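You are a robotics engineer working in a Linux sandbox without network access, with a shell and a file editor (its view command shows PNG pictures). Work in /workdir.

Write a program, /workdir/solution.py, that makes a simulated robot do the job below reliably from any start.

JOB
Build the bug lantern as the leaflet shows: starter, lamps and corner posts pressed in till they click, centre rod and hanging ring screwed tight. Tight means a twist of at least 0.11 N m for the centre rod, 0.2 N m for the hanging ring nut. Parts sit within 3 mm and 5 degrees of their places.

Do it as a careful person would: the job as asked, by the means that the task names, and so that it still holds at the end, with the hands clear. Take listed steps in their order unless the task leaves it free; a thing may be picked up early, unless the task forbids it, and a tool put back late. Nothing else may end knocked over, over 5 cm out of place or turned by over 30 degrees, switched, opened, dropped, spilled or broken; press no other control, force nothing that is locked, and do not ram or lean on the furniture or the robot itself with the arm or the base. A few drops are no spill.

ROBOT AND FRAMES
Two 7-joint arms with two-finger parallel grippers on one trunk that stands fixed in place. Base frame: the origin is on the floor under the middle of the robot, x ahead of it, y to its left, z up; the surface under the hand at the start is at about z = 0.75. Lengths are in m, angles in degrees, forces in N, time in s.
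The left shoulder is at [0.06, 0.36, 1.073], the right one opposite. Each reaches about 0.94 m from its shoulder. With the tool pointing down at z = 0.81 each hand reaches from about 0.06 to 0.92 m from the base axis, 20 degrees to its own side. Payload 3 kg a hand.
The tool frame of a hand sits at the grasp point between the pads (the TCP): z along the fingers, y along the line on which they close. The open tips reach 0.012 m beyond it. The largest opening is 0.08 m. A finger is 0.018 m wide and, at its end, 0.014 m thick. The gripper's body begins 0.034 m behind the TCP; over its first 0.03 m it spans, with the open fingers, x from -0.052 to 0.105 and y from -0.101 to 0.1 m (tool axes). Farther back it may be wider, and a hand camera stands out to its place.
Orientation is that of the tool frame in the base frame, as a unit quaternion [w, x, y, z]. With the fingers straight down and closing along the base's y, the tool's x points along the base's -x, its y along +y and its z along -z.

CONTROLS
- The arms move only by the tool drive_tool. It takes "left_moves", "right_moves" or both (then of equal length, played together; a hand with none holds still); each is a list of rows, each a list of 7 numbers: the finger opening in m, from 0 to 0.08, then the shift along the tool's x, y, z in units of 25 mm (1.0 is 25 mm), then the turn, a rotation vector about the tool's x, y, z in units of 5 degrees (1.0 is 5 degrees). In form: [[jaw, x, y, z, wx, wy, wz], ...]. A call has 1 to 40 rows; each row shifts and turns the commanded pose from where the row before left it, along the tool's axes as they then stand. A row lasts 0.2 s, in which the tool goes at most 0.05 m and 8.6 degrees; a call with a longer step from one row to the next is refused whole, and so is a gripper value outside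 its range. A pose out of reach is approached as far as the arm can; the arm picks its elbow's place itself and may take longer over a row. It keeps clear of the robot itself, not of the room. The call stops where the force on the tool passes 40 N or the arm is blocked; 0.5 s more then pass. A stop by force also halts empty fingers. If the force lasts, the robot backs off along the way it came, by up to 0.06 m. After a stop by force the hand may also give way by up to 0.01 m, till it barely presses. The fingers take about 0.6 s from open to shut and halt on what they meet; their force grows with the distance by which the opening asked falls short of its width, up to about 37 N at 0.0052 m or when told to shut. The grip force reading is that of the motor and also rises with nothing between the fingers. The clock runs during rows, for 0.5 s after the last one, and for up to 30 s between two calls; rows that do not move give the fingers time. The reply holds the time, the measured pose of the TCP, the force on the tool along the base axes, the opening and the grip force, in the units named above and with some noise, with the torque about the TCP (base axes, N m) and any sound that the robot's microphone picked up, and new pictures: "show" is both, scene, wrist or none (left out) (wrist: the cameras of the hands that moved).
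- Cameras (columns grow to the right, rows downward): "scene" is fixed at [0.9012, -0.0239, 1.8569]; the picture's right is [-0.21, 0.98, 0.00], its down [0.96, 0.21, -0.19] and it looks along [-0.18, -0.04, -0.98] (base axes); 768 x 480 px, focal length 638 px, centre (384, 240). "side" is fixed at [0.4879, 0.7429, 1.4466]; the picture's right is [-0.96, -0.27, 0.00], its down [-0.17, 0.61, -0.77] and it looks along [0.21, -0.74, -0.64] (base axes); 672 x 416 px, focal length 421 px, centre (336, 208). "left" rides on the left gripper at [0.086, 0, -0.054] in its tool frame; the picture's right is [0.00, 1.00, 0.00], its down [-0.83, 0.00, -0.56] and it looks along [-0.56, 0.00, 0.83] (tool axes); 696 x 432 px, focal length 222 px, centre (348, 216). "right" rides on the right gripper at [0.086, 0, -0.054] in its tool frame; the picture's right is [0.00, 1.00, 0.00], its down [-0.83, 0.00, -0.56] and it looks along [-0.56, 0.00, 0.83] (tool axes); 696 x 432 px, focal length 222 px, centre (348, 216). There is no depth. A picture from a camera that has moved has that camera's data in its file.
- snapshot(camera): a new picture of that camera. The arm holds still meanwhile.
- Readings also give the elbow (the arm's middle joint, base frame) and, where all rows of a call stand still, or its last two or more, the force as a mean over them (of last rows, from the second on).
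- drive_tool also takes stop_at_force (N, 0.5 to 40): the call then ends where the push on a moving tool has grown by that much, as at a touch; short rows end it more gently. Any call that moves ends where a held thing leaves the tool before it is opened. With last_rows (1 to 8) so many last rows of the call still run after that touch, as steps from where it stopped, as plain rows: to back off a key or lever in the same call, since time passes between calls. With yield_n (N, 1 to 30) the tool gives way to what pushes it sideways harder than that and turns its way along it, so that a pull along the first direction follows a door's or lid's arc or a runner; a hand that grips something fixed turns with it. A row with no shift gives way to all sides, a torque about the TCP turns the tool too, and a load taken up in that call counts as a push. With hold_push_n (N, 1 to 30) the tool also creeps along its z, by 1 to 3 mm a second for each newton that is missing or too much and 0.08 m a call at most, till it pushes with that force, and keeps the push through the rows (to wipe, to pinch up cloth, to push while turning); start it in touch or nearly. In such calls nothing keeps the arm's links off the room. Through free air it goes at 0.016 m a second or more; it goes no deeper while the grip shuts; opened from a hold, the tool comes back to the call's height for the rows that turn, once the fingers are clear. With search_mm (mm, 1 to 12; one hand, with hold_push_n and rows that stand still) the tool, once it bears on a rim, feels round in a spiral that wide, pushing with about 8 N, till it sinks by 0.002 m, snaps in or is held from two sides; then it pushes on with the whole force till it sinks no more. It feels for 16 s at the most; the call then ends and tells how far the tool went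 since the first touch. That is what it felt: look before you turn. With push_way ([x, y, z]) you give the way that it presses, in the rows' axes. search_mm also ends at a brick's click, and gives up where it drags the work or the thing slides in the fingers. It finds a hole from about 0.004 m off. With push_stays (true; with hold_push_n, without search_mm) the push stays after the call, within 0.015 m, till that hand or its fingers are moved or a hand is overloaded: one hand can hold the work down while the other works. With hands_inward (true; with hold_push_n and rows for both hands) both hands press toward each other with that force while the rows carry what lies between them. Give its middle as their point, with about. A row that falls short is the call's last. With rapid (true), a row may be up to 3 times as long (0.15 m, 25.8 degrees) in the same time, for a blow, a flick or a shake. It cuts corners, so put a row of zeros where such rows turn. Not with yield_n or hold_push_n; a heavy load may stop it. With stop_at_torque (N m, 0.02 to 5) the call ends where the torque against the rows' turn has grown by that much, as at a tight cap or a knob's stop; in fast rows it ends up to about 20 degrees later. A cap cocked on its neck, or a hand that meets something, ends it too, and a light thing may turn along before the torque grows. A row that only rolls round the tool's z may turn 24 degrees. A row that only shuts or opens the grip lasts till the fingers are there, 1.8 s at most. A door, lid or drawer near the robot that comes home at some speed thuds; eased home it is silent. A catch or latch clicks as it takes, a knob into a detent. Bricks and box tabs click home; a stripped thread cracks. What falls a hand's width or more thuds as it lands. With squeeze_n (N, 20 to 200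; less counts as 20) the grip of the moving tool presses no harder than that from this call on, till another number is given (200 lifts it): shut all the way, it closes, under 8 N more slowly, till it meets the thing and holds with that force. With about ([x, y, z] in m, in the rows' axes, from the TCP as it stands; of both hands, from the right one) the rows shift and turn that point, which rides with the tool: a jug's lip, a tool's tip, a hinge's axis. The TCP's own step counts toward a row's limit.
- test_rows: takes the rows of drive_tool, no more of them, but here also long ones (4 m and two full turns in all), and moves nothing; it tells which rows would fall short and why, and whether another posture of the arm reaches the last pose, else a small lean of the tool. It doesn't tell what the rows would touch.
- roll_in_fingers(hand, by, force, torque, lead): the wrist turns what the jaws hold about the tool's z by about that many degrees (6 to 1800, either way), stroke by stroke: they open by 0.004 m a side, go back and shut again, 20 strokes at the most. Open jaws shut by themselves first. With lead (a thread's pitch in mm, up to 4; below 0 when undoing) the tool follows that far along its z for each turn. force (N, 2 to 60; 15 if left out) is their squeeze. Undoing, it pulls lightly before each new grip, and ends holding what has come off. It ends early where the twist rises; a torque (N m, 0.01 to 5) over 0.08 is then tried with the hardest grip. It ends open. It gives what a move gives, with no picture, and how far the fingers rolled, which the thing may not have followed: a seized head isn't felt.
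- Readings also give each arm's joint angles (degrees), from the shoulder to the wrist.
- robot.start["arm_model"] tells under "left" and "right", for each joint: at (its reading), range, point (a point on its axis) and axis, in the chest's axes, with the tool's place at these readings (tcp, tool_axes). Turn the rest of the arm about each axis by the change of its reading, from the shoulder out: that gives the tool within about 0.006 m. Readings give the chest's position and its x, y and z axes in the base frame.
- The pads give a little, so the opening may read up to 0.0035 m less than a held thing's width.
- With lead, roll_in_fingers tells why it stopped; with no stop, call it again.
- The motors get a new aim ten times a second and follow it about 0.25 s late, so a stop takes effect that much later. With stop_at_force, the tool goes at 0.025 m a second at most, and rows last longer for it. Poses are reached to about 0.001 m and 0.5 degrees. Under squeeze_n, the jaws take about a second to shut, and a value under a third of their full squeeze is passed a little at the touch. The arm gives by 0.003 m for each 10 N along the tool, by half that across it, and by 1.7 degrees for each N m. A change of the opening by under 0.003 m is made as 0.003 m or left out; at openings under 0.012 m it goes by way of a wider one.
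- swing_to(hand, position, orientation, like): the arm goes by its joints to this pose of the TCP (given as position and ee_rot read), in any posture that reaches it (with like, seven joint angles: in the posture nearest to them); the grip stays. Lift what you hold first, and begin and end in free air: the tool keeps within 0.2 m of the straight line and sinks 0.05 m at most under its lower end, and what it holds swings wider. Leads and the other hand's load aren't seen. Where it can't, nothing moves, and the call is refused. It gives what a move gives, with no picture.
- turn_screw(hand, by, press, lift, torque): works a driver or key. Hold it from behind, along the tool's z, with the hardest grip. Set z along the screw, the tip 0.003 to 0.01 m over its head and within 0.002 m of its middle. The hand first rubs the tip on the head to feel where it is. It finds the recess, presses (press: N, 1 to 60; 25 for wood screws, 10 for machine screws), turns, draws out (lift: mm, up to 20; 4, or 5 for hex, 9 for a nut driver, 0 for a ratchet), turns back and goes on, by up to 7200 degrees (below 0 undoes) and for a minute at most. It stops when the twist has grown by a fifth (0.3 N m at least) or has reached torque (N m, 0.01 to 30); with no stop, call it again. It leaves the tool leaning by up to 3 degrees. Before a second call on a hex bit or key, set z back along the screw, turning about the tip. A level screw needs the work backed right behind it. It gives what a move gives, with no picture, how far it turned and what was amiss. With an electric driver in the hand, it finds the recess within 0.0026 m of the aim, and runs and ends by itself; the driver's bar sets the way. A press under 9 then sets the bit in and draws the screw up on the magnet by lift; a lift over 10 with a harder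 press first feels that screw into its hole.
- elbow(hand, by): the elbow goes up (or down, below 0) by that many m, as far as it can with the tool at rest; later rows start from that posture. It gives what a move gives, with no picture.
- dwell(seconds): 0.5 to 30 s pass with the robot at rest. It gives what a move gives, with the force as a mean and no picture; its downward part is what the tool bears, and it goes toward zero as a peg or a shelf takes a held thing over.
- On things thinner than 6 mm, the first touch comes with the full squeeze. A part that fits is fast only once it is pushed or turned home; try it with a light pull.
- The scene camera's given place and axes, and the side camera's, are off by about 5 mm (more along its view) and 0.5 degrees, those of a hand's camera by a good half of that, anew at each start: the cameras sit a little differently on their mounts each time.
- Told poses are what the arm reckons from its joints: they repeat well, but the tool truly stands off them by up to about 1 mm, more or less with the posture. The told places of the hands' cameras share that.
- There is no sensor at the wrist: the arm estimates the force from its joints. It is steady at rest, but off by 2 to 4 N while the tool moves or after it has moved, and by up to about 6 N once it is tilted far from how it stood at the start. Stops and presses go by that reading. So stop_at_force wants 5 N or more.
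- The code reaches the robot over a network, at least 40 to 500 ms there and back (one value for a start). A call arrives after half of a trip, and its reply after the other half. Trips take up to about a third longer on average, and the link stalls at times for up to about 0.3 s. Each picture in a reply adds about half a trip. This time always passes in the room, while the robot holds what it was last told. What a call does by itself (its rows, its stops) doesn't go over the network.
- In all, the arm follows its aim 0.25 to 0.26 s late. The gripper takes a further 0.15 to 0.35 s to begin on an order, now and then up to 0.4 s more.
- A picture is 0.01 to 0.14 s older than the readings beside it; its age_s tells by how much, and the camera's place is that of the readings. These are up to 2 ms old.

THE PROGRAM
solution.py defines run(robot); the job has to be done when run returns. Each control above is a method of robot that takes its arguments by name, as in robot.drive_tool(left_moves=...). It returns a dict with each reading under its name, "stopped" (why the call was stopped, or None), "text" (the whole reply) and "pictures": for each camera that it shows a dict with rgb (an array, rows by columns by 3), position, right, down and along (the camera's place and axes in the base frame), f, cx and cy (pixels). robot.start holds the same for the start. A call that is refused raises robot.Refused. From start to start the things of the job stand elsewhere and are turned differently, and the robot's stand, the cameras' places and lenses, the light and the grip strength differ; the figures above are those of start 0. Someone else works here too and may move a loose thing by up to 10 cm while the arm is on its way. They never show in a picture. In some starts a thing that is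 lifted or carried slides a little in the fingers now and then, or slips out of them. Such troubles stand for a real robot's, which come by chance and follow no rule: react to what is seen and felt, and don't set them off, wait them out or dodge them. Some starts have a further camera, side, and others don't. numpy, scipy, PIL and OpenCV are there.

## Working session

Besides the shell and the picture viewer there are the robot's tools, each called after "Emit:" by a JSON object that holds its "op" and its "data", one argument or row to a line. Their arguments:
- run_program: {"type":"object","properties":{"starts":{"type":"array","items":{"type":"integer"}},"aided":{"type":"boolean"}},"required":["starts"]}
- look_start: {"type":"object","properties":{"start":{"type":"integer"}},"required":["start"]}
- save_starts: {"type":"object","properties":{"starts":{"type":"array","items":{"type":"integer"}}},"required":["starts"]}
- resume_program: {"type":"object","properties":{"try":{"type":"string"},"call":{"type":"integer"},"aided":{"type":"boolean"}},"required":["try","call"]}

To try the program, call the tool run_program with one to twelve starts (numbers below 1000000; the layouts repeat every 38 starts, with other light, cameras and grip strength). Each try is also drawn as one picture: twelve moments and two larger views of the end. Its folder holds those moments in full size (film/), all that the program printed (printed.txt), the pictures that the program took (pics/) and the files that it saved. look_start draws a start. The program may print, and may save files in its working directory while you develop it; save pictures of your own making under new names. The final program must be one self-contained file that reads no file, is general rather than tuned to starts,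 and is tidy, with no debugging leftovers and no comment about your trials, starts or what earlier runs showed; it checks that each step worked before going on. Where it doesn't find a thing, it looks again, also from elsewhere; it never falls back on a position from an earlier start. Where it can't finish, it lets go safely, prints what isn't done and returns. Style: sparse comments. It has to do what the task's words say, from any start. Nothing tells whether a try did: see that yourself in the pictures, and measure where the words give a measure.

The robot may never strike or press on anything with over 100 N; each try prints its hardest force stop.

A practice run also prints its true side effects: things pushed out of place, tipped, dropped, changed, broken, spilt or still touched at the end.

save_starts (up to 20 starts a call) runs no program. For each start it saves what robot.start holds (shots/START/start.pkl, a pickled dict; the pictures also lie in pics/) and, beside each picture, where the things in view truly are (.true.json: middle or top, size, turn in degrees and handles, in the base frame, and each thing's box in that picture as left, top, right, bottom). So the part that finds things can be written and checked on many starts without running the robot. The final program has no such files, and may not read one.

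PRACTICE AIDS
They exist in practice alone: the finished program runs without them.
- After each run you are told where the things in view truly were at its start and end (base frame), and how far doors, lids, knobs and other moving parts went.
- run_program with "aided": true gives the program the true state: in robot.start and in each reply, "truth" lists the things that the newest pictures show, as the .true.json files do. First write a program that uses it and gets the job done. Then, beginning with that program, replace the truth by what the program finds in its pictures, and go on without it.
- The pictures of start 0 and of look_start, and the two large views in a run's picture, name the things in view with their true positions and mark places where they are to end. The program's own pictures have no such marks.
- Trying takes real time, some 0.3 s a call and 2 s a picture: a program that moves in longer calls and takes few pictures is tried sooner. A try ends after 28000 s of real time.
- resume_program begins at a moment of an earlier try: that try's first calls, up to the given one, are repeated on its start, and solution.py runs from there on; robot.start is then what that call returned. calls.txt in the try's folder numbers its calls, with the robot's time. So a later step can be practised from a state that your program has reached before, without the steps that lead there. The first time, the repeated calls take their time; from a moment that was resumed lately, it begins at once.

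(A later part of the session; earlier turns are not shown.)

```bash
cd /workdir; ls; ls runs | tail -30; cat tmp/build.sh; cat tmp/dr.sh; cat tmp/lg.sh; wc -l src/*
```

```text
__pycache__
pics
runs
shots
solution.py
src
start0
tmp
015_start1002
015_start1003
015_start1004
015_start1005
015_start1006
015_start1007
015_start1008
015_start1009
015_start1010
015_start1011
016_start12
016_start16
016_start2
016_start25
016_start33
016_start7
017_start2
018_start2
019_start1
019_start10
019_start11
019_start13
019_start14
019_start15
019_start3
019_start4
019_start5
019_start6
019_start8
019_start9
#!/bin/bash
cd /workdir
if [ "$1" = final ]; then cat src/[a-f]_*.py | grep -v '# dev$' > solution.py; else cat src/[a-f]_*.py src/z_dev.py $1 > solution.py; fi
python3 -m py_compile solution.py && wc -l solution.py
#!/bin/bash
for d in "$@"; do echo "== $d"; awk '/LET FALL/{on=1} on' /workdir/runs/$d/log.txt | grep -E "LET FALL|TRUTH|PICK (wire|guard)|HAND OVER|SETBACK|GAVE UP|DRAGGED|DONE (wire|guard)|BACK |bad grip|CRASH" | sed -E 's/^ *[0-9]+ +([0-9]+) +[0-9]+ /\1 /; s/spot\([^)]*\) //; s/ along.*drag None//; s/ along.*drag/ drag/; s/(lean [0-9]+) .*/\1/; s/guard |wire //g; s/  +/ /g; s/TRUTH.*\] /TRUTH /' | cut -c1-110; done
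#!/bin/bash
awk -v a=${2:-0} -v b=${3:-99999} '$2>=a && $2<=b' /workdir/runs/$1/log.txt | cut -c7-12,17- | sed -E "s/  */ /g; s/q \[[^]]*\]//; s/T \[[^]]*\]//; s/\{'(left|right)_mean.*//; s/\{'stops so.*//; s/: the force on the tool changed.*//" | cut -c1-${4:-170} | grep -v " view \|test every"
   216 src/a_geom.py
   219 src/b_shapes.py
   446 src/c_vision.py
   181 src/d_hand.py
   526 src/e_plan.py
   647 src/f_job.py
    44 src/y_drop.py
   147 src/z_dev.py
  2426 total
```

```bash
cd /workdir; cat tmp/drop4.py; cat src/y_drop.py; cat src/z_dev.py
```

```text
exec(open('/workdir/src/y_drop.py').read())
CAP = 1450


def let_fall(job, hand, rng):
    part = hand.part
    side = [rng.uniform(-8, 8), rng.choice([-1, 1]) * rng.uniform(4, 10)]
    hand.move(above(hand.pose, 22))
    hand.move(shift(side, rng.uniform(0, 14)) @ spun(hand.pose, hand.pose[:3, 3] - 100 * Z, X, -np.sign(side[1]) * rng.uniform(0, 5)) @ turn(rng.normal(size=3) * [0, 2, 1]))
    rows = hand.scaled(hand.rows([above(hand.pose, 8), above(hand.pose, 50), above(hand.pose, 90)], 49))
    for row in list(rows.values())[0]:
        row[0] = 0.03
    hand.read(job.robot.drive_tool(**rows))
    hand.open(0)
    note('LET FALL', part.kind.name)


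def run(robot):
    global LOG, DUMP, SPY
    LOG, DUMP = open('log.txt', 'w'), open('views.pkl', 'wb')
    n = which_start(robot)
    SPY = Spy(robot)
    job = Job(SPY)
    rng = np.random.default_rng(n + 3000)

    def fall(name, k):
        job.persist(lambda: job.advance(name), lambda: any(h.part for h in job.hands), 4)
        hand, = [h for h in job.hands if h.part]
        part = hand.part
        if abs(hand.source[2, 2]) < 0.999:
            return
        let_fall(job, hand, rng)
        part.put(part.pose)
        hand.part, part.fallen = None, True
        hand.open(30)
        save_state(job, f'19_{n}_{name.split()[-1]}{k}')
        job.require(part)
        note('TRUTH', [(t['centre'], t['tilt']) for t in SPY.truth if t['name'] == name and t['centre'][1] > job.middle / 1000 + 0.06], part.holder and 'in slot')
    try:
        job.persist(job.survey, setbacks=6)
        job.persist(job.draw_in_base)
        for hand in job.hands:
            job.persist(lambda: job.tune(hand))
        for name in ('wire grid', 'corner post', 'guard panel'):
            for k in range(STEPS[name]):
                todo = [p for p in job.all(name) if not p.done]
                try:
                    if KINDS[name].plate and todo and all(p.holder for p in todo):
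                        fall(name, k)
                    if todo:
                        job.persist(lambda: job.advance(name), lambda: any(p.holder is job.base for p in todo), 4)
                except (Setback, robot.Refused) as e:
                    note('GAVE UP', name, e)
                    job.withdraw()
                    for p in job.all(name):
                        p.done = p.done or p.holder is None
                    job.shaken = False
        job.withdraw()
        note('FINISHED')
    except Exception:
        note('CRASH', traceback.format_exc())

# ================================================================ practice: parts are let fall on purpose
def which_start(robot):
    for n in range(40):
        d = pickle.load(open(f'/workdir/shots/{n}/start.pkl', 'rb'))
        if all(np.allclose(d[k], robot.start[k], atol=2e-4) for k in ('left_position', 'right_position')) and np.allclose(d['pictures']['scene']['position'], robot.start['pictures']['scene']['position'], atol=1e-4):
            return n


def save_state(job, tag):
    holders = job.things + job.hands
    start = {k: v for k, v in job.robot.start.items() if k in ('arm_model', 'chest position', 'chest axes')}
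    pickle.dump(dict(start=start, things=[(t.place, t.holder and holders.index(t.holder), t.done, t.turned, t.fallen) for t in job.things], middle=job.middle, call=SPY.n,
                     cams=[(h.camera.mount, h.camera.wood, h.jaw) for h in job.hands]), open(f'/workdir/tmp/states/{tag}.pkl', 'wb'))
    note('STATE', tag, 'call', SPY.n)


def load_job(robot, tag):
    global LOG, DUMP, SPY
    LOG, DUMP = open('log.txt', 'w'), open('views.pkl', 'wb')
    S = pickle.load(open(f'/workdir/tmp/states/{tag}.pkl', 'rb'))
    SPY = Spy(robot)
    SPY.start = {**S['start'], **robot.start}
    job = Job(SPY)
    holders = job.things + job.hands
    for t, (t.place, h, t.done, t.turned, t.fallen) in zip(job.things, S['things']):
        t.holder = None if h is None else holders[h]
    for h, (h.camera.mount, h.camera.wood, h.jaw) in zip(job.hands, S['cams']):
        pass
    job.middle = S['middle']
    return job


def let_fall(job, hand, rng):
    part, poses = hand.part, [above(hand.pose, 44), above(hand.pose, 88)]
    side, spin = rng.normal(size=2) * 9, rng.normal(size=3) * [1.5, 3, 2]
    for k in range(3):
        poses.append(shift(side, 22) @ poses[-1] @ turn(spin))
    rows = hand.scaled(hand.rows(poses, 49))
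    for row in list(rows.values())[0][rng.integers(1, 3):]:
        row[0] = min(0.08, hand.gap / 1000 + 0.03)
    hand.read(job.robot.drive_tool(**rows))
    hand.open(0)
    note('LET FALL', part.kind.name)


# ================================================================ development hooks
import pickle, time, traceback, sys, os
np.set_printoptions(precision=1, suppress=True, linewidth=220)
LOG, DUMP, W0, SPY, CAP = None, None, time.time(), None, 3300
TRUE_NAMES = {'base': 'bug lantern base', 'roof': 'lantern roof', 'starter': 'lamp starter', 'lamp': 'violet lamp'}


def note(*a):
    print('%5.0f %5.0f %4.0f' % (time.time() - W0, SPY.t if SPY else 0, time.process_time()), *a, file=LOG, flush=True)


def brief(T):
    return '%s z%s yaw %.1f' % (T[:3, 3], (T[:3, 2] * 100).round().astype(int), yaw_of(T))


def versus(kind, pose):
    if pose is None or not SPY:
        return ''
    mid = apply(pose, kind.shape.middle)
    ts = [t for t in SPY.truth or [] if t['name'] == TRUE_NAMES.get(kind.name, kind.name)]
    if not ts:
        return ''
    t = min(ts, key=lambda t: np.linalg.norm(1000 * np.array(t['centre']) - mid))
    return 'ERR %s tilt %.1f/%s yaw %.1f/%s' % (mid - 1000 * np.array(t['centre']), angle_between(pose[:3, 2], Z), t['tilt'], yaw_of(pose), t['yaw'])


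def log_view(job, hand, view):
    if DUMP:
        pic = dict(SPY.picture)
        pic['rgb'] = cv2.imencode('.png', pic['rgb'])[1].tobytes()
        state = [(t.kind.name, t.pose if t.known else None, getattr(t.holder, 'name', None) or (t.holder.kind.name if t.holder else None)) for t in job.things]
        pickle.dump(dict(pic=pic, hand=hand.name, gap=hand.gap, mount=hand.camera.mount, wood=hand.camera.wood, state=state, truth=SPY.truth, t=SPY.t,
                         other=(job.other(hand).pose, job.other(hand).gap)), DUMP)
        DUMP.flush()
    SPY.views += 1
    note('  view', SPY.views - 1, hand.name)


def log_fit(job, thing, pose, credit, tag='refit'):
    note(' ', tag, thing.kind.name, '%.2f' % credit, '' if pose is None else brief(pose), versus(thing.kind, pose))


def log_mounts(job):
    for h in job.hands:
        note('mount', h.name, untwist(inv(MOUNT) @ h.camera.mount).round(2).tolist())


def log_sight(job, hand, k, T, q):
    note('  sight%d %.2f' % (k, q), untwist(inv(hand.pose) @ T @ inv(hand.taken)), versus(hand.part.kind, T))


def grip_text(g):
    return 'spot(%g,%g,w%g) at %s along %s x %s skew %g drag %s cost %.1f' % (g.spot.x, g.spot.z, g.spot.width, g.tool[:3, 3], (100 * g.tool[:3, 2]).round(), (100 * g.tool[:3, 0]).round(), g.skew, g.drag and np.round(g.drag), g.cost) + (' SCOOP open %.0f' % g.opening if g.path else '')


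def log_pick(job, hand, part, grip):
    T = grip.at(part.pose)
    note('PICK', part.kind.name, hand.name, grip_text(grip), 'lean %.0f' % angle_between(T[:3, 2], -Z), hand.arm.solve(T[None])[0][0].round())


def log_placing(job, hand, p):
    T = above(p.holder.pose @ p.seat, p.early) @ inv(hand.part.place)
    note('PLACE', hand.part.kind.name, hand.name, p.seat[:3, 3], 'early', p.early, 'cost %.1f' % p.cost, 'lean %.0f' % angle_between(T[:3, 2], -Z),
         'room %.1f' % room(skin_of(job.bodies(hand.part)), T, hand.grip.release), hand.arm.solve(T[None])[0][0].round())


def dev_turns():
    return [(t['name'][-4:], t['yaw'], round(1000 * t['centre'][2])) for t in SPY.truth or [] if t['name'] in ('bug lantern base', 'centre rod') or 'ring' in t['name']]


class Spy:
    def __init__(s, robot):
        s.robot, s.start, s.Refused, s.t, s.truth, s.views, s.n = robot, robot.start, robot.Refused, 0, robot.start.get('truth'), 0, 0
        s.all_truth, s.tcps = {}, [np.zeros(3)]
        s.learn()

    def learn(s, r=None):
        tcps = [1000 * np.array(r[h + '_position']) for h in ('left', 'right')] if r and 'left_position' in r else s.tcps
        s.tcps = tcps
        for t in s.truth or []:
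            c, old = 1000 * np.array(t['centre']), s.all_truth.setdefault(t['name'], [])
            if not any(np.linalg.norm(c - o) < 8 for o in old):
                if old and min(np.linalg.norm(c - p) for p in tcps) > 125:
                    note('JUMP', t['name'], c, t['yaw'], t['tilt'], 'nearest before', min(old, key=lambda o: np.linalg.norm(c - o)))
                old.append(c)

    def __getattr__(s, name):
        def call(**k):
            s.n += 1
            try:
                r = getattr(s.robot, name)(**k)
            except s.Refused as e:
                note('    REFUSED', name, e)
                raise
            s.truth, s.t = r.get('truth', s.truth), r.get('time_s', s.t)
            s.learn(r)
            if s.t > CAP:
                raise TimeoutError
            if name == 'snapshot':
                s.picture = r['pictures'][k['camera']]
            elif name == 'test_rows':
                note('    #%d test' % s.n, r['text'][:200])
            else:
                h = k.get('hand') or ('left' if 'left_moves' in k else 'right')
                opts = {a: b for a, b in k.items() if not a.endswith('moves') and a not in ('hand', 'position', 'orientation', 'like')}
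                extra = {a: b for a, b in r.items() if a in ('heard', 'fingers rolled', 'strokes', 'stops so far', h + '_mean force') or (name == 'roll_in_fingers' and not a.startswith(('left', 'right', 'chest', 'tr', 'te', 'pi', 'ti')))}
                note('    #%d' % s.n, h[0], name[:5], len(k.get(h + '_moves', [])), opts or '', 1000 * np.array(r[h + '_position']), 'q', np.array(r[h + '_joint angles']).round().astype(int),
                     'F', r[h + '_wrist_force'], 'T', r[h + '_torque'], 'gap %.1f/%.0f' % (1000 * r[h + '_finger_gap'], r[h + '_grasp_force']), (r['stopped'] or '')[:130], extra or '')
            return r
        return call


def dev_run(robot, only=None, files=True):
    global LOG, DUMP, SPY
    if files:
        LOG, DUMP = open('log.txt', 'w'), open('views.pkl', 'wb')
    SPY = Spy(robot)
    job = Job(SPY)
    persist, advance = job.persist, job.advance

    def skipping(step, done=lambda: True, setbacks=14):
        try:
            persist(step, done, setbacks)
        except StopIteration:
            pass

    def filtered(name):
        if only and not only(job, name):
            raise StopIteration
        advance(name)
    job.persist, job.advance = skipping, filtered
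    try:
        try:
            job.build()
        except (Setback, robot.Refused) as e:
            note('GAVE UP', e)
        job.withdraw()
        note('FINISHED', [p.kind.name for p in job.parts if not p.done])
    except Exception:
        note('CRASH', traceback.format_exc())
    return job


def run(robot):
    dev_run(robot)
```

```bash
cd /workdir; tmp/dr.sh 019_start1 019_start3 019_start4 019_start5 | cut -c1-100
```

```text
== 019_start1
173 LET FALL grid
192 TRUTH None
192 PICK grid left at [ 0. 0. 96.] cost 4.4 lean 0
252 DONE grid
252 PICK grid left at [43. -0. 89.4] cost 32.4 SCOOP open 80 lean 52
280 SETBACK: the grid lies otherwise than it seemed to
284 PICK grid left at [50. 0. 69.7] cost 34.2 SCOOP open 80 lean 48
308 SETBACK: the grid lies otherwise than it seemed to
312 PICK grid left at [43. -0. 96.] cost 41.0 SCOOP open 80 lean 44
332 SETBACK: the grid lies otherwise than it seemed to
335 PICK grid left at [50. 0. 56.6] cost 41.4 SCOOP open 80 lean 42
384 SETBACK: the grid lies otherwise than it seemed to
384 GAVE UP grid the grid lies otherwise than it seemed to
524 PICK panel left at [ 0. -0. 100.] cost 3.6 lean 0
548 LET FALL panel
568 TRUTH None
568 PICK panel left at [ -0. 0. 100.] cost 3.9 lean 0
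633 DONE panel
633 PICK panel left at [-58. 0. 58.9] cost 28.8 SCOOP open 80 lean 54
671 bad grip 0 0.0
696 SETBACK: the jaws missed the panel
718 PICK panel left at [-58. 0. 65.7] cost 29.1 SCOOP open 80 lean 55
759 bad grip 0 0.0
783 SETBACK: the jaws missed the panel
803 PICK panel left at [ 32. 0. 102.] cost 15.6 SCOOP open 80 lean 22
866 DONE panel
866 PICK panel left at [ -0. -0. 100.] cost 4.3 lean 0
886 LET FALL panel
911 TRUTH None
911 PICK panel left at [ 0. -0. 100.] cost 4.4 lean 0
968 DONE panel
968 PICK panel left at [65. 0. 24.6] cost 44.0 SCOOP open 80 lean 36
1010 bad grip 0 0.0
1033 SETBACK: the jaws missed the panel
1058 PICK panel left at [65. -0. 31.4] cost 42.8 SCOOP open 80 lean 36
1094 bad grip 0 0.0
1118 SETBACK: the jaws missed the panel
1137 PICK panel left at [-40. 0. 109.] cost 34.0 SCOOP open 80 lean 30
1180 bad grip 0 0.0
1207 SETBACK: the jaws missed the panel
1226 PICK panel left at [63. -0. 38.3] cost 41.9 SCOOP open 80 lean 36
1283 bad grip 0 0.0
1307 SETBACK: the jaws missed the panel
1307 GAVE UP panel the jaws missed the panel
== 019_start3
187 LET FALL grid
207 TRUTH None
207 PICK grid left at [43. 0. 69.7] cost 29.0 SCOOP open 80 lean 53
262 bad grip 0 0.0
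288 SETBACK: the jaws missed the grid
314 PICK grid left at [43. 0. 69.7] cost 29.0 SCOOP open 80 lean 53
369 bad grip 0 0.0
395 SETBACK: the jaws missed the grid
422 PICK grid left at [43. -0. 69.7] cost 29.1 SCOOP open 80 lean 53
478 bad grip 0 0.0
504 SETBACK: the jaws missed the grid
524 PICK grid left at [ 0. -0. 96.] cost 4.4 lean 0
584 DONE grid
584 PICK grid left at [43. -0. 69.7] cost 29.7 SCOOP open 80 lean 53
636 SETBACK: the grid had moved
666 PICK grid left at [50. -0. 17.1] cost 39.3 SCOOP open 80 lean 40
700 bad grip 0 0.0
725 SETBACK: the jaws missed the grid
744 PICK grid left at [-50. 0. 17.1] cost 38.2 SCOOP open 80 lean 40
790 bad grip 0 0.0
815 SETBACK: the jaws missed the grid
836 PICK grid left at [-50. -0. 17.1] cost 41.9 SCOOP open 80 lean 36
890 bad grip 0 0.0
915 SETBACK: the jaws missed the grid
915 GAVE UP grid the jaws missed the grid
1096 PICK panel left at [ -0. 0. 100.] cost 3.7 lean 0
1130 LET FALL panel
1150 TRUTH None
1150 PICK panel left at [ 0. 0. 100.] cost 4.0 lean 0
1219 DONE panel
1219 PICK panel left at [ 0. 0. 100.] cost 4.3 lean 0
1266 DONE panel
1266 PICK panel left at [ -0. -0. 105.] cost 16.4 SCOOP open 80 lean 22
1326 bad grip 0 7.0
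1410 SETBACK: the jaws missed the panel
1443 PICK panel left at [ -0. 0. 100.] cost 4.2 lean 0
1462 CRASH Traceback (most recent call last):
== 019_start4
176 LET FALL grid
195 TRUTH None
195 PICK grid left at [ 0. 0. 96.] cost 4.4 lean 0
252 DONE grid
252 PICK grid right at [-50. 0. 50.] cost 41.0 SCOOP open 80 lean 47
290 bad grip 0 0.0
320 SETBACK: the jaws missed the grid
352 PICK grid left at [-50. -0. 50.] cost 41.3 SCOOP open 80 lean 45
377 SETBACK: the grid lies otherwise than it seemed to
380 PICK grid left at [-50. 0. 50.] cost 42.6 SCOOP open 80 lean 45
416 bad grip 0 0.0
440 SETBACK: the jaws missed the grid
472 PICK grid left at [-50. 0. 50.] cost 43.2 SCOOP open 80 lean 43
507 bad grip 0 0.0
531 SETBACK: the jaws missed the grid
531 GAVE UP grid the jaws missed the grid
754 PICK panel left at [ 0. 0. 100.] cost 4.3 lean 0
779 LET FALL panel
798 TRUTH None
798 PICK panel left at [ 0. 0. 100.] cost 4.5 lean 0
856 DONE panel
856 PICK panel left at [ 0. -0. 100.] cost 4.2 lean 0
910 DONE panel
910 PICK panel left at [ -0. 0. 100.] cost 4.4 lean 10
965 DONE panel
965 PICK panel left at [ 0. 0. 109.] cost 35.1 SCOOP open 80 lean 30
1006 bad grip 0 0.0
1032 SETBACK: the jaws missed the panel
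1054 PICK panel left at [65. 0. 24.6] cost 46.1 SCOOP open 80 lean 33
1086 bad grip 0 0.0
1108 SETBACK: the jaws missed the panel
1123 PICK panel left at [-40. -0. 109.] cost 32.3 SCOOP open 80 lean 33
1156 bad grip 0 0.0
1177 SETBACK: the jaws missed the panel
1196 PICK panel left at [-40. 0. 107.] cost 31.9 SCOOP open 80 lean 33
1231 bad grip 0 0.0
1252 SETBACK: the jaws missed the panel
1252 GAVE UP panel the jaws missed the panel
== 019_start5
174 LET FALL grid
193 TRUTH None
193 PICK grid left at [ 0. 0. 96.] cost 4.4 lean 0
242 bad grip 0 7.0
275 SETBACK: the jaws missed the grid
400 SETBACK: there is no way to take the grid
423 PICK grid left at [-11.7 0. 103. ] cost 16.6 SCOOP open 18 lean 0
547 SETBACK: the grid does not go in
631 SETBACK: the grid does not go in
631 GAVE UP grid the grid does not go in
681 PICK grid left at [ 0. 0. 96.] cost 4.0 lean 0
702 bad grip 0 5.0
784 SETBACK: the jaws missed the grid
803 PICK grid left at [ 8. 0. 96.] cost 4.6 lean 0
831 LET FALL grid
851 TRUTH None
901 SETBACK: there is no way to take the grid
953 SETBACK: there is no way to take the grid
998 SETBACK: there is no way to take the grid
1045 SETBACK: there is no way to take the grid
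1045 GAVE UP grid there is no way to take the grid
1203 PICK panel left at [ 0. 0. 100.] cost 3.8 lean 0
1228 bad grip 0 4.8
1310 SETBACK: the rack is nowhere to be seen
1310 GAVE UP panel the rack is nowhere to be seen
1320 PICK panel left at [ 0. 0. 100.] cost 3.6 lean 0
1341 LET FALL panel
1360 TRUTH None
1360 PICK panel left at [ 0. 0. 100.] cost 3.9 lean 0
1404 bad grip 0 0.0
1464 CRASH Traceback (most recent call last):
```

```bash
cd /workdir; cat src/a_geom.py src/b_shapes.py
```

```text
"""Builds the bug lantern in the leaflet's order. Lengths are in mm, angles in degrees."""
import contextlib
import functools
import itertools
from dataclasses import dataclass, replace

import cv2
import numpy as np
from scipy.optimize import least_squares
from scipy.spatial import ConvexHull, cKDTree
from scipy.spatial.transform import Rotation

X, Y, Z = np.eye(3)
TABLE = 750.0
RNG = np.random.default_rng(1)


# ---------------------------------------------------------------- geometry

def unit(v):
    return v / (np.linalg.norm(v, axis=-1, keepdims=True) + 1e-12)


def shift(*p):
    T = np.eye(4)
    T[:3, 3] = np.hstack(p)
    return T


def turn(axis, angle=1.0):
    T = np.eye(4)
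    T[:3, :3] = Rotation.from_rotvec(np.multiply(axis, angle), degrees=True).as_matrix()
    return T


def frame(p, x, y, z):
    T = shift(p)
    T[:3, :3] = np.column_stack([x, y, z])
    return T


def inv(T):
    return frame(-T[:3, :3].T @ T[:3, 3], *T[:3, :3])


def apply(T, points):
    return np.asarray(points, float) @ T[:3, :3].T + T[:3, 3]


def twist(d):
    return shift(d[:3]) @ turn(d[3:])


def untwist(T):
    return np.r_[T[:3, 3], Rotation.from_matrix(T[:3, :3]).as_rotvec(degrees=True)]


def apart(A, B):
    d = untwist(inv(A) @ B)
    return np.linalg.norm(d[:3]), np.linalg.norm(d[3:])


def above(T, height):
    return shift(0, 0, height) @ T


def spun(T, point, axis, angle):
    return shift(point) @ turn(axis, angle) @ shift(-np.asarray(point)) @ T


def angle_between(a, b):
    return np.degrees(np.arccos(np.clip(np.sum(a * b, -1), -1, 1)))


def yaw_of(T):
    return np.degrees(np.arctan2(T[1, 0], T[0, 0]))


def wrap(angle, period=360):
    return (angle + period / 2) % period - period / 2


def box(x0, x1, y0, y1, z0, z1):
    return np.array(list(itertools.product((x0, x1), (y0, y1), (z0, z1))), float)


def disc(r, z, sides=16):
    a = np.arange(sides) * 2 * np.pi / sides
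    r = r * 2 / (1 + np.cos(np.pi / sides))
    return np.column_stack([r * np.cos(a), r * np.sin(a), np.full(sides, float(z))])


def drum(r, z0, z1):
    return np.vstack([disc(r, z0), disc(r, z1)])


def rounded(w, d, r, z):
    a = np.radians([0, 30, 60, 90])
    arc = np.column_stack([w - r + r * np.cos(a), d - r + r * np.sin(a), np.full(4, float(z))])
    return np.vstack([arc, arc[::-1] * [-1, 1, 1], arc * [-1, -1, 1], arc[::-1] * [1, -1, 1]])


def oblong(w, d, z):
    return np.array([[w, d, z], [-w, d, z], [-w, -d, z], [w, -d, z]], float)


def walls(*outlines):
    """The convex pieces of a closed wall whose cross-section runs through the given outlines."""
    rings = np.array(outlines)
    return [np.vstack([rings[:, i - 1], rings[:, i]]) for i in range(rings.shape[1])]


def chamfered(wall, z0, z1):
    return (0, z0), (0, z1), (0.25 * wall, z1), (wall, z1 - wall), (wall, z0)


def socket(w, d, wall, z0, z1):
    return walls(*[oblong(w - inset, d - inset, z) for inset, z in chamfered(wall, z0, z1)])


def sleeve(r, wall, z0, z1):
    return walls(*[disc(r - inset, z, 12) for inset, z in chamfered(wall, z0, z1)])


def paint(colour, solids, T=np.eye(4)):
    return [(apply(T, s), colour) for s in solids]


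GREEN, CREAM, BLACK, GREY, WOOD, VIOLET, BRASS, STEEL, RED, WHITE, PAD = range(11)
COLOURS = np.array([(40, 68, 40), (195, 175, 145), (32, 30, 30), (155, 140, 122), (160, 112, 68), (120, 88, 145),
                    (185, 125, 35), (135, 122, 105), (160, 35, 30), (175, 165, 150), (55, 48, 48)], float)


class Shape:
    """A union of coloured convex solids, with points sampled along its edges and over its skin."""

    def __init__(self, solids, pitch=2.0):
        self.solids, self.pitch = solids, pitch
        planes, edges, skin = [], [], []
        for points, _ in solids:
            hull = ConvexHull(points)
            faces = np.unique(np.round(hull.equations, 3) + 0.0, axis=0)
            planes.append(faces)
            for i, corners in enumerate(hull.simplices):
                for k, j in enumerate(hull.neighbors[i]):
                    n1, n2 = hull.equations[i, :3], hull.equations[j, :3]
                    if j > i and n1 @ n2 < 0.995:
                        a, b = points[np.delete(corners, k)]
                        n = max(1, round(np.linalg.norm(b - a) / pitch))
                        along = a + np.outer((np.arange(n) + 0.5) / n, b - a)
                        edges.append(np.hstack([along, np.tile(np.r_[unit(b - a), n1, n2], (n, 1))]))
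            low, high = points.min(0), points.max(0)
            lattice = np.stack(np.meshgrid(*[np.linspace(a, b, int((b - a) / 7) + 2) for a, b in zip(low, high)]), -1)
            lattice = lattice.reshape(-1, 3)
            height = lattice @ faces[:, :3].T + faces[:, 3]
            lattice -= height.max(1, keepdims=True) * faces[height.argmax(1), :3]
            on = (abs(height.max(1)) < 4) & ((lattice @ faces[:, :3].T + faces[:, 3]).max(1) < 0.2)
            skin += [points, lattice[on]]
        most = max(map(len, planes))
        self.planes = np.array([np.resize(p, (most, 4)) for p in planes], np.float32)
        self.colours = np.array([c for _, c in solids])
        self.low = np.array([p.min(0) for p, _ in solids], np.float32)
        self.high = np.array([p.max(0) for p, _ in solids], np.float32)
        edges = np.vstack(edges)
        self.edges = edges[RNG.permutation(len(edges))].reshape(-1, 4, 3)
        skin = np.vstack(skin + [edges[:, :3]])
        self.skin = skin[np.unique(np.round(skin / 4), axis=0, return_index=True)[1]]
        self.middle = (self.low.min(0) + self.high.max(0)).astype(float) / 2
        self.radius = np.linalg.norm(self.skin - self.middle, axis=1).max()

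    def holds(self, points, depth):
        """How many of the points lie so deep inside."""
        near = points[np.linalg.norm(points - self.middle, axis=1) < self.radius]
        return sum(((near @ p[:, :3].T + p[:, 3]).max(1) < -depth).sum() for p in self.planes)

    def cast(self, origin, rays):
        """For the rays that hit: their indices, distances, colours and the normals there."""
        origin, rays = origin.astype(np.float32), rays.astype(np.float32)
        slope = 1 / (rays + 1e-9)
        enter, leave = np.zeros((1, 1), np.float32), np.full((1, 1), 1e5, np.float32)
        for k in range(3):
            a, b = (np.outer(slope[:, k], bound[:, k] - origin[k]) for bound in (self.low, self.high))
            enter, leave = np.maximum(enter, np.minimum(a, b)), np.minimum(leave, np.maximum(a, b))
        r, s = np.nonzero(enter <= leave)
        rate = np.einsum('nkj,nj->nk', self.planes[s, :, :3], rays[r]) + 1e-9
        t = -(self.planes[:, :, :3] @ origin + self.planes[:, :, 3])[s] / rate
        face = np.where(rate < 0, t, -1e9).argmax(1)
        enter = t[np.arange(len(r)), face]
        hit = np.flatnonzero((enter < np.where(rate > 0, t, 1e9).min(1)) & (enter > 0))
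        hit = hit[np.argsort(enter[hit])]
        hit = hit[np.unique(r[hit], return_index=True)[1]]
        return r[hit], enter[hit], self.colours[s[hit]], self.planes[s[hit], face[hit], :3]


def joined(bodies):
    return Shape([(apply(T, s), c) for shape, T in bodies for s, c in shape.solids], bodies[0][0].pitch)


def skin_of(bodies):
    return np.vstack([apply(T, shape.skin) for shape, T in bodies] or [np.zeros(3)]).astype(np.float32)


def cast(origin, rays, bodies):
    """Distance, colour, normal and body index of what each ray meets first; bodies are (shape, pose) pairs."""
    depth = np.where(rays[:, 2] < -0.05, (TABLE - 0.5 - origin[2]) / np.minimum(rays[:, 2], -0.05), 1e4)
    colour, normal, owner = np.full(len(rays), WOOD), np.tile(Z, (len(rays), 1)), np.full(len(rays), -1)
    for k, (shape, T) in enumerate(bodies):
        to = apply(T, shape.middle) - origin
        near = np.flatnonzero((rays @ to) ** 2 > to @ to - shape.radius ** 2 - 1)
        if not len(near):
            continue
        i, t, c, n = shape.cast((origin - T[:3, 3]) @ T[:3, :3], rays[near] @ T[:3, :3])
        first = (t < depth[near[i]]) | (owner[near[i]] < 0)
        i = near[i[first]]
        depth[i], colour[i], normal[i], owner[i] = t[first], c[first], n[first] @ T[:3, :3].T, k
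    return depth, colour, normal, owner


# ---------------------------------------------------------------- the hand and the kit

def finger_shape():
    def slab(x, *section):
        return np.array([(s * x, y, z) for y, z in section for s in (-1, 1)])

    body = [slab(8.75, (9.55, 10), (14.5, 10), (14.6, -5.5), (9.55, -5.5)),
            slab(9.4, (8.1, -5.5), (15.3, -5.5), (26.2, -21.8), (17.1, -21.8)),
            slab(9.4, (12.5, -24), (26.2, -21.8), (26.2, -34), (11, -34))]
    return paint(PAD, [slab(8.75, (0, 10), (9.55, 10), (9.55, -5.2), (0, -5.2))]) + paint(WHITE, body)


def finger_pair(gap):
    """Both fingers, with only those edges that stand out clearly in the hand's own camera."""
    shape = Shape([((s + [0, gap / 2, 0]) * [1, side, 1], c) for s, c in finger_shape() for side in (1, -1)], 1.0)
    y, z, lengthwise = abs(shape.edges[:, 0, 1]) - gap / 2, shape.edges[:, 0, 2], abs(shape.edges[:, 1, 1]) < 0.9
    shape.edges = shape.edges[(y > 2.5) & ((z > -19) | ((y > 20) & (z > -30) & lengthwise))]
    return shape


FINGERS = [Shape([(s * [1, side, 1], c) for s, c in finger_shape()], 3.0) for side in (1, -1)]
HAND_BOXES = [(-20, 20, -103, 103, -48, -34), (-26, 26, -104, 104, -104, -48), (-53, -26, -17, 17, -82, -44),
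              (74, 114, -15, 15, -84, -46), (26, 56, -8, 8, -100, -76), (56, 80, -8, 8, -90, -66),
              (-45, 45, -45, 45, -260, -94), (-75, -20, -80, -20, -150, -104)]
FINGER_BOXES = [(-9, 9, 0, 14.6, -5.5, 11), (-9.5, 9.5, 8, 20.5, -14, -5.5), (-9.5, 9.5, 11, 26.2, -34, -14)]
LINK = 62.0
PALM = Shape(paint(WHITE, [box(-15, 15, -100, 100, -60, -34)]), 20.0)
BODY = Shape(paint(WHITE, [box(*b) for b in HAND_BOXES]), 6.0)


def finger_bodies(tool, gap):
    return [(FINGERS[0], tool @ shift(0, gap / 2, 0)), (FINGERS[1], tool @ shift(0, -gap / 2, 0))]


FLOOR = 30.0
QUARTERS = [turn(Z, a) for a in (0, 90, 180, 270)]
HALVES = QUARTERS[::2]
ROUND = [turn(Z, a) for a in range(0, 360, 30)]


def base_solids():
    slab = [rounded(78.5, 78.5, 1, 0), rounded(81.5, 81.5, 4, 3), rounded(81.5, 81.5, 4, 28.5),
            rounded(80, 80, 2.5, FLOOR)]
    solids = paint(GREEN, [np.vstack(slab)])
    for T in QUARTERS:
        solids += paint(GREEN, socket(13.3, 13.3, 3, FLOOR, 44), T @ shift(66, 66, 0))
        solids += paint(GREEN, [box(62.2, 70, -52.7, 52.7, FLOOR, 43.7)], T)
    for T in HALVES:
        solids += paint(BLACK, socket(48.5, 5, 3, FLOOR, 42), T @ shift(0, 28.5, 0))
        solids += paint(CREAM, socket(12.5, 19.5, 3.1, FLOOR, 43), T @ shift(34, 0, 0))
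    return solids + paint(CREAM, sleeve(13.4, 2.8, FLOOR, 41), shift(0, -48, 0)) + paint(STEEL, [drum(3.1, FLOOR, 41)])


def tray_solids():
    rim = walls(rounded(125.5, 165.5, 13, 0), rounded(125.5, 165.5, 13, 11.5), rounded(123.5, 163.5, 11, 11.5),
                rounded(123.5, 163.5, 11, 0))
    return paint(GREY, [np.vstack([rounded(123.5, 163.5, 11, 0), rounded(123.5, 163.5, 11, 4)])] + rim)


def plate_solids(colour, w, h, bars, bar):
    rails = [box(-w, w, -1.5, 1.5, 0, 13.5), box(-w, w, -1.5, 1.5, h - 13.5, h)]
    rails += [box(x, x + 8, -1.5, 1.5, 13.5, h - 13.5) for x in (-w, w - 8)]
    places = np.linspace(8 - w, w - 8, bars + 2)[1:-1]
    return paint(colour, rails + [box(x - bar, x + bar, -1.2, 1.2, 13.5, h - 13.5) for x in places])


def lamp_solids():
    tube = np.vstack([disc(6.25, 24, 12), disc(6.25, 99, 12), disc(4.7, 103, 12), disc(2, 105, 12)])
    return paint(CREAM, [box(-8.8, 8.8, -16, 16, 0, 24)]) + paint(VIOLET, [tube + [0, 7.2, 0], tube - [0, 7.2, 0]])


def ring_solids():
    hoop = walls(*[disc(13.6 + 2.2 * np.cos(a), 2.2 * np.sin(a), 14) for a in np.arange(10) * np.pi / 5])
    return paint(BRASS, [drum(12, 0, 16.5)]) + paint(BRASS, hoop, shift(0, 0, 31) @ turn(Y, 90))


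def roof_solids():
    boss = walls(disc(13.8, 17), disc(13.8, 36), disc(3.6, 36), disc(3.6, 17))
    return paint(GREEN, [np.vstack([oblong(84, 84, 0), oblong(84, 84, 8.3), oblong(12, 12, 22)])] + boss)


ROD_SLOT = shift(95, -45, 4)
SLOTS = {('rack', 'wire grid'): [shift(-42, y, 4) for y in (-126, -76)],
         ('rack', 'corner post'): [shift(85, y, 4) for y in (-120, -40, 40, 120)],
         ('rack', 'guard panel'): [shift(-42, y, 4) for y in (-22, 28, 78, 128)],
         ('tray', 'centre rod'): [ROD_SLOT]}


def rack_solids():
    sizes = {'wire grid': (48, 4.6), 'corner post': (13.2, 13.2), 'guard panel': (63, 4.6)}
    return tray_solids() + [s for name, size in sizes.items() for T in SLOTS['rack', name]
                            for s in paint(GREY, socket(*size, 2.6, 0, 16), T)]


def holder_solids():
    lamps = [s for x in (30, 90) for s in paint(GREY, socket(12, 19.5, 3, 4, 12), shift(x, -110, 0))]
    return tray_solids() + lamps + paint(GREY, sleeve(11, 3, 0, 21), ROD_SLOT)


BASE = Shape(base_solids())
RACK = Shape(rack_solids(), 4.0)
TRAY = Shape(holder_solids(), 3.0)
LEAFLET = Shape(paint(CREAM, [box(0, 2, -210, 210, 0, 297)], turn(Y, 29)), 4.0)
ROD = Shape(paint(STEEL, [drum(7, 0, 89), drum(9.2, 89, 114.5), drum(2.5, 114.5, 160)]))
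STARTER = Shape(paint(CREAM, [drum(10.4, 0, 20.3), drum(10.4, 27.3, 34)]) + paint(RED, [drum(10.4, 20.3, 27.3)]), 1.0)
LAMP = Shape(lamp_solids(), 1.5)
GRID = Shape(plate_solids(STEEL, 45, 100, 0, 0), 1.5)
POST = Shape(paint(BLACK, [box(-5.1, 5.1, -5.1, 5.1, 0, 120)] + [apply(T, box(2.6, 10, 2.6, 10, 0, 120)) for T in QUARTERS]))
PANEL = Shape(plate_solids(GREEN, 60, 104, 8, 1.5))
ROOF = Shape(roof_solids())
RING = Shape(ring_solids(), 1.0)


def resting(shape, *turns):
    """The poses in which the shape rests on the origin after each of these turns."""
    poses = [T @ shift(-shape.middle) for T in turns]
    return [shift(0, 0, -apply(T, shape.skin)[:, 2].min()) @ T for T in poses]


def perches(shape, lying, dips):
    """Poses in which a shape that lies like this may be propped on other things."""
    return [above(T, height) for dip, T in zip(dips, resting(shape, *[turn(Y, dip) @ lying for dip in dips]))
            for height in (0, 16)[:1 + (abs(dip) < 15)]]


def either_end_up(turns, height):
    return turns + [T @ shift(0, 0, height) @ turn(X, 180) for T in turns]


@dataclass(eq=False)
class Spot:
    """A place to grip a part: its x and z, the width there and the ways the jaws may lie round the part's axis.
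    It is amid if the part runs on evenly to both sides."""
    x: float
    z: float
    width: float
    spins: list
    cost: float = 0.0
    amid: bool = False


@dataclass(eq=False)
class Kind:
    """turns leave it looking the same; seats are in the base's frame; depth is how far it goes in and lean how far
    the hand may lean while fitting it; from a tilt of `rights` it drops back on its foot; tight is in N m; lying, it
    may be tilted by `rocks` from its rests; quality is the share of its edges that a clear picture shows; swivel is
    how far it may be turned on the table."""
    name: str
    shape: Shape
    turns: list
    rests: list
    spots: list = ()
    seats: list = ()
    depth: float = 0.0
    fastening: str = 'loose'
    lean: float = 40.0
    rights: float = 0.0
    tight: float = 0.0
    rocks: float = 0.1
    quality: float = 0.6
    swivel: float = 180.0
    perches: list = ()
    more_spots: list = ()
    propped: bool = False

    @property
    def plate(self):
        return self.shape in (GRID, PANEL)

    @property
    def long(self):
        """Whether there is room for both hands on it."""
        return self.plate or self.shape in (ROD, POST)

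    def fallen(self):
        return replace(self, rests=[*self.rests, *self.perches], spots=[*self.spots, *self.more_spots], rocks=4, propped=True)


UP, FLAT, ON_EDGE = np.eye(4), turn(Y, 90), turn(X, 90)
CROSSWISE, LENGTHWISE = QUARTERS[1::2], [turn(X, 90), turn(X, -90)]
RING_RESTS = (0, 0), (0, 14), (20, 9), (-20, 9), (38, 0), (-38, 0), (90, -5)
KINDS = {k.name: k for k in [
    Kind('base', BASE, [UP], [UP], [Spot(x, 46.5, 67, HALVES) for x in (28, -28)]),
    Kind('rack', RACK, [UP], [UP], swivel=30),
    Kind('tray', TRAY, [UP], [UP], swivel=30),
    Kind('leaflet', LEAFLET, [UP], [UP], swivel=30),
    Kind('centre rod', ROD, ROUND, resting(ROD, UP, turn(Y, 88.6)),
         [Spot(0, 134, 5, ROUND), Spot(0, 102, 18.4, ROUND, 2), Spot(0, 70, 14, ROUND, 1, True)],
         [shift(0, 0, 36)], 5, 'screw', 64, tight=0.11, perches=perches(ROD, FLAT, (0, -8, 8, -18, 18, -30, -45, -62)),
         more_spots=[Spot(0, z, 14, ROUND, 1, z > 10) for z in (8, 23, 38, 54)] + [Spot(0, 150, 5, ROUND, 1)]),
    Kind('starter', STARTER, ROUND, resting(STARTER, UP, FLAT),
         [Spot(0, 27, 20.8, ROUND), Spot(0, 31, 20.8, ROUND, 0.7), Spot(0, 17, 34, LENGTHWISE, 4)],
         [shift(0, -48, FLOOR)], 11, 'press', 40, 16, perches=perches(STARTER, FLAT, (0, -25, 25))),
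    Kind('lamp', LAMP, HALVES, resting(LAMP, UP, turn(Y, 92), turn(X, 91.6)),
         [Spot(0, 12, 32, HALVES), Spot(0, 12, 17.6, CROSSWISE, 0.3)]
         + [Spot(0, z, 27, HALVES, 0, 50 < z < 80) for z in (42, 61, 76, 91)]
         + [Spot(0, z, 12.5, CROSSWISE, 0.3, z == 61) for z in (61, 88)],
         [T @ shift(34, 0, FLOOR) for T in HALVES], 13, 'press',
         perches=[T for lying in (FLAT, FLAT @ turn(Z, 90)) for T in perches(LAMP, lying, (0, -10, 10, -25, 25))]),
    Kind('wire grid', GRID, either_end_up(HALVES, 100), resting(GRID, UP, ON_EDGE),
         [Spot(x, z, 3, HALVES, abs(x) / 40 + (z - 96) / 6)
          for x in (0, 8, -8, 16, -16, 24, -24, 34, -34, 42, -42) for z in (96, 101)],
         [T @ shift(0, 29, FLOOR) for T in HALVES], 12, lean=55),
    Kind('corner post', POST, either_end_up(QUARTERS, 120), resting(POST, UP, FLAT),
         [Spot(0, z, 20, QUARTERS) for z in (104, 16)] + [Spot(0, 60, 20, QUARTERS, 1, True)],
         [T @ shift(66, 66, FLOOR) for T in QUARTERS], 15, 'press', perches=perches(POST, FLAT, (0, 7, 17, 30, 48, 68)),
         more_spots=[Spot(0, z, 20, QUARTERS, 1, 10 < z < 110) for z in (6, 24, 36, 48, 72, 84, 96, 114)]),
    Kind('guard panel', PANEL, either_end_up(HALVES, 104), resting(PANEL, UP, ON_EDGE),
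         [Spot(x, 100, 3, HALVES, abs(x) / 40) for x in (0, 18, -18, 28, -28, 37, -37)] + [Spot(0, 110, 3, HALVES, 30)],
         [T @ shift(0, 66, 44) for T in QUARTERS], 106, lean=55),
    Kind('roof', ROOF, QUARTERS, [UP], [Spot(0, 36, 27.6, ROUND)], [shift(0, 0, 144)], 46, quality=0.75,
         perches=perches(ROOF, UP, (3, 8, 18))),
    Kind('hanging ring', RING, HALVES, resting(RING, UP, *[turn(Y, 90 + dip) @ turn(Z, roll) for roll, dip in RING_RESTS]),
         [Spot(0, 45, 4.4, CROSSWISE), Spot(0, 11, 24, ROUND), Spot(0, 23.4, 46.8, LENGTHWISE, 4)],
         [shift(0, 0, 186) @ T for T in ROUND[:6]], 4, 'screw', 25, 23, tight=0.2, rocks=4),
]}
```

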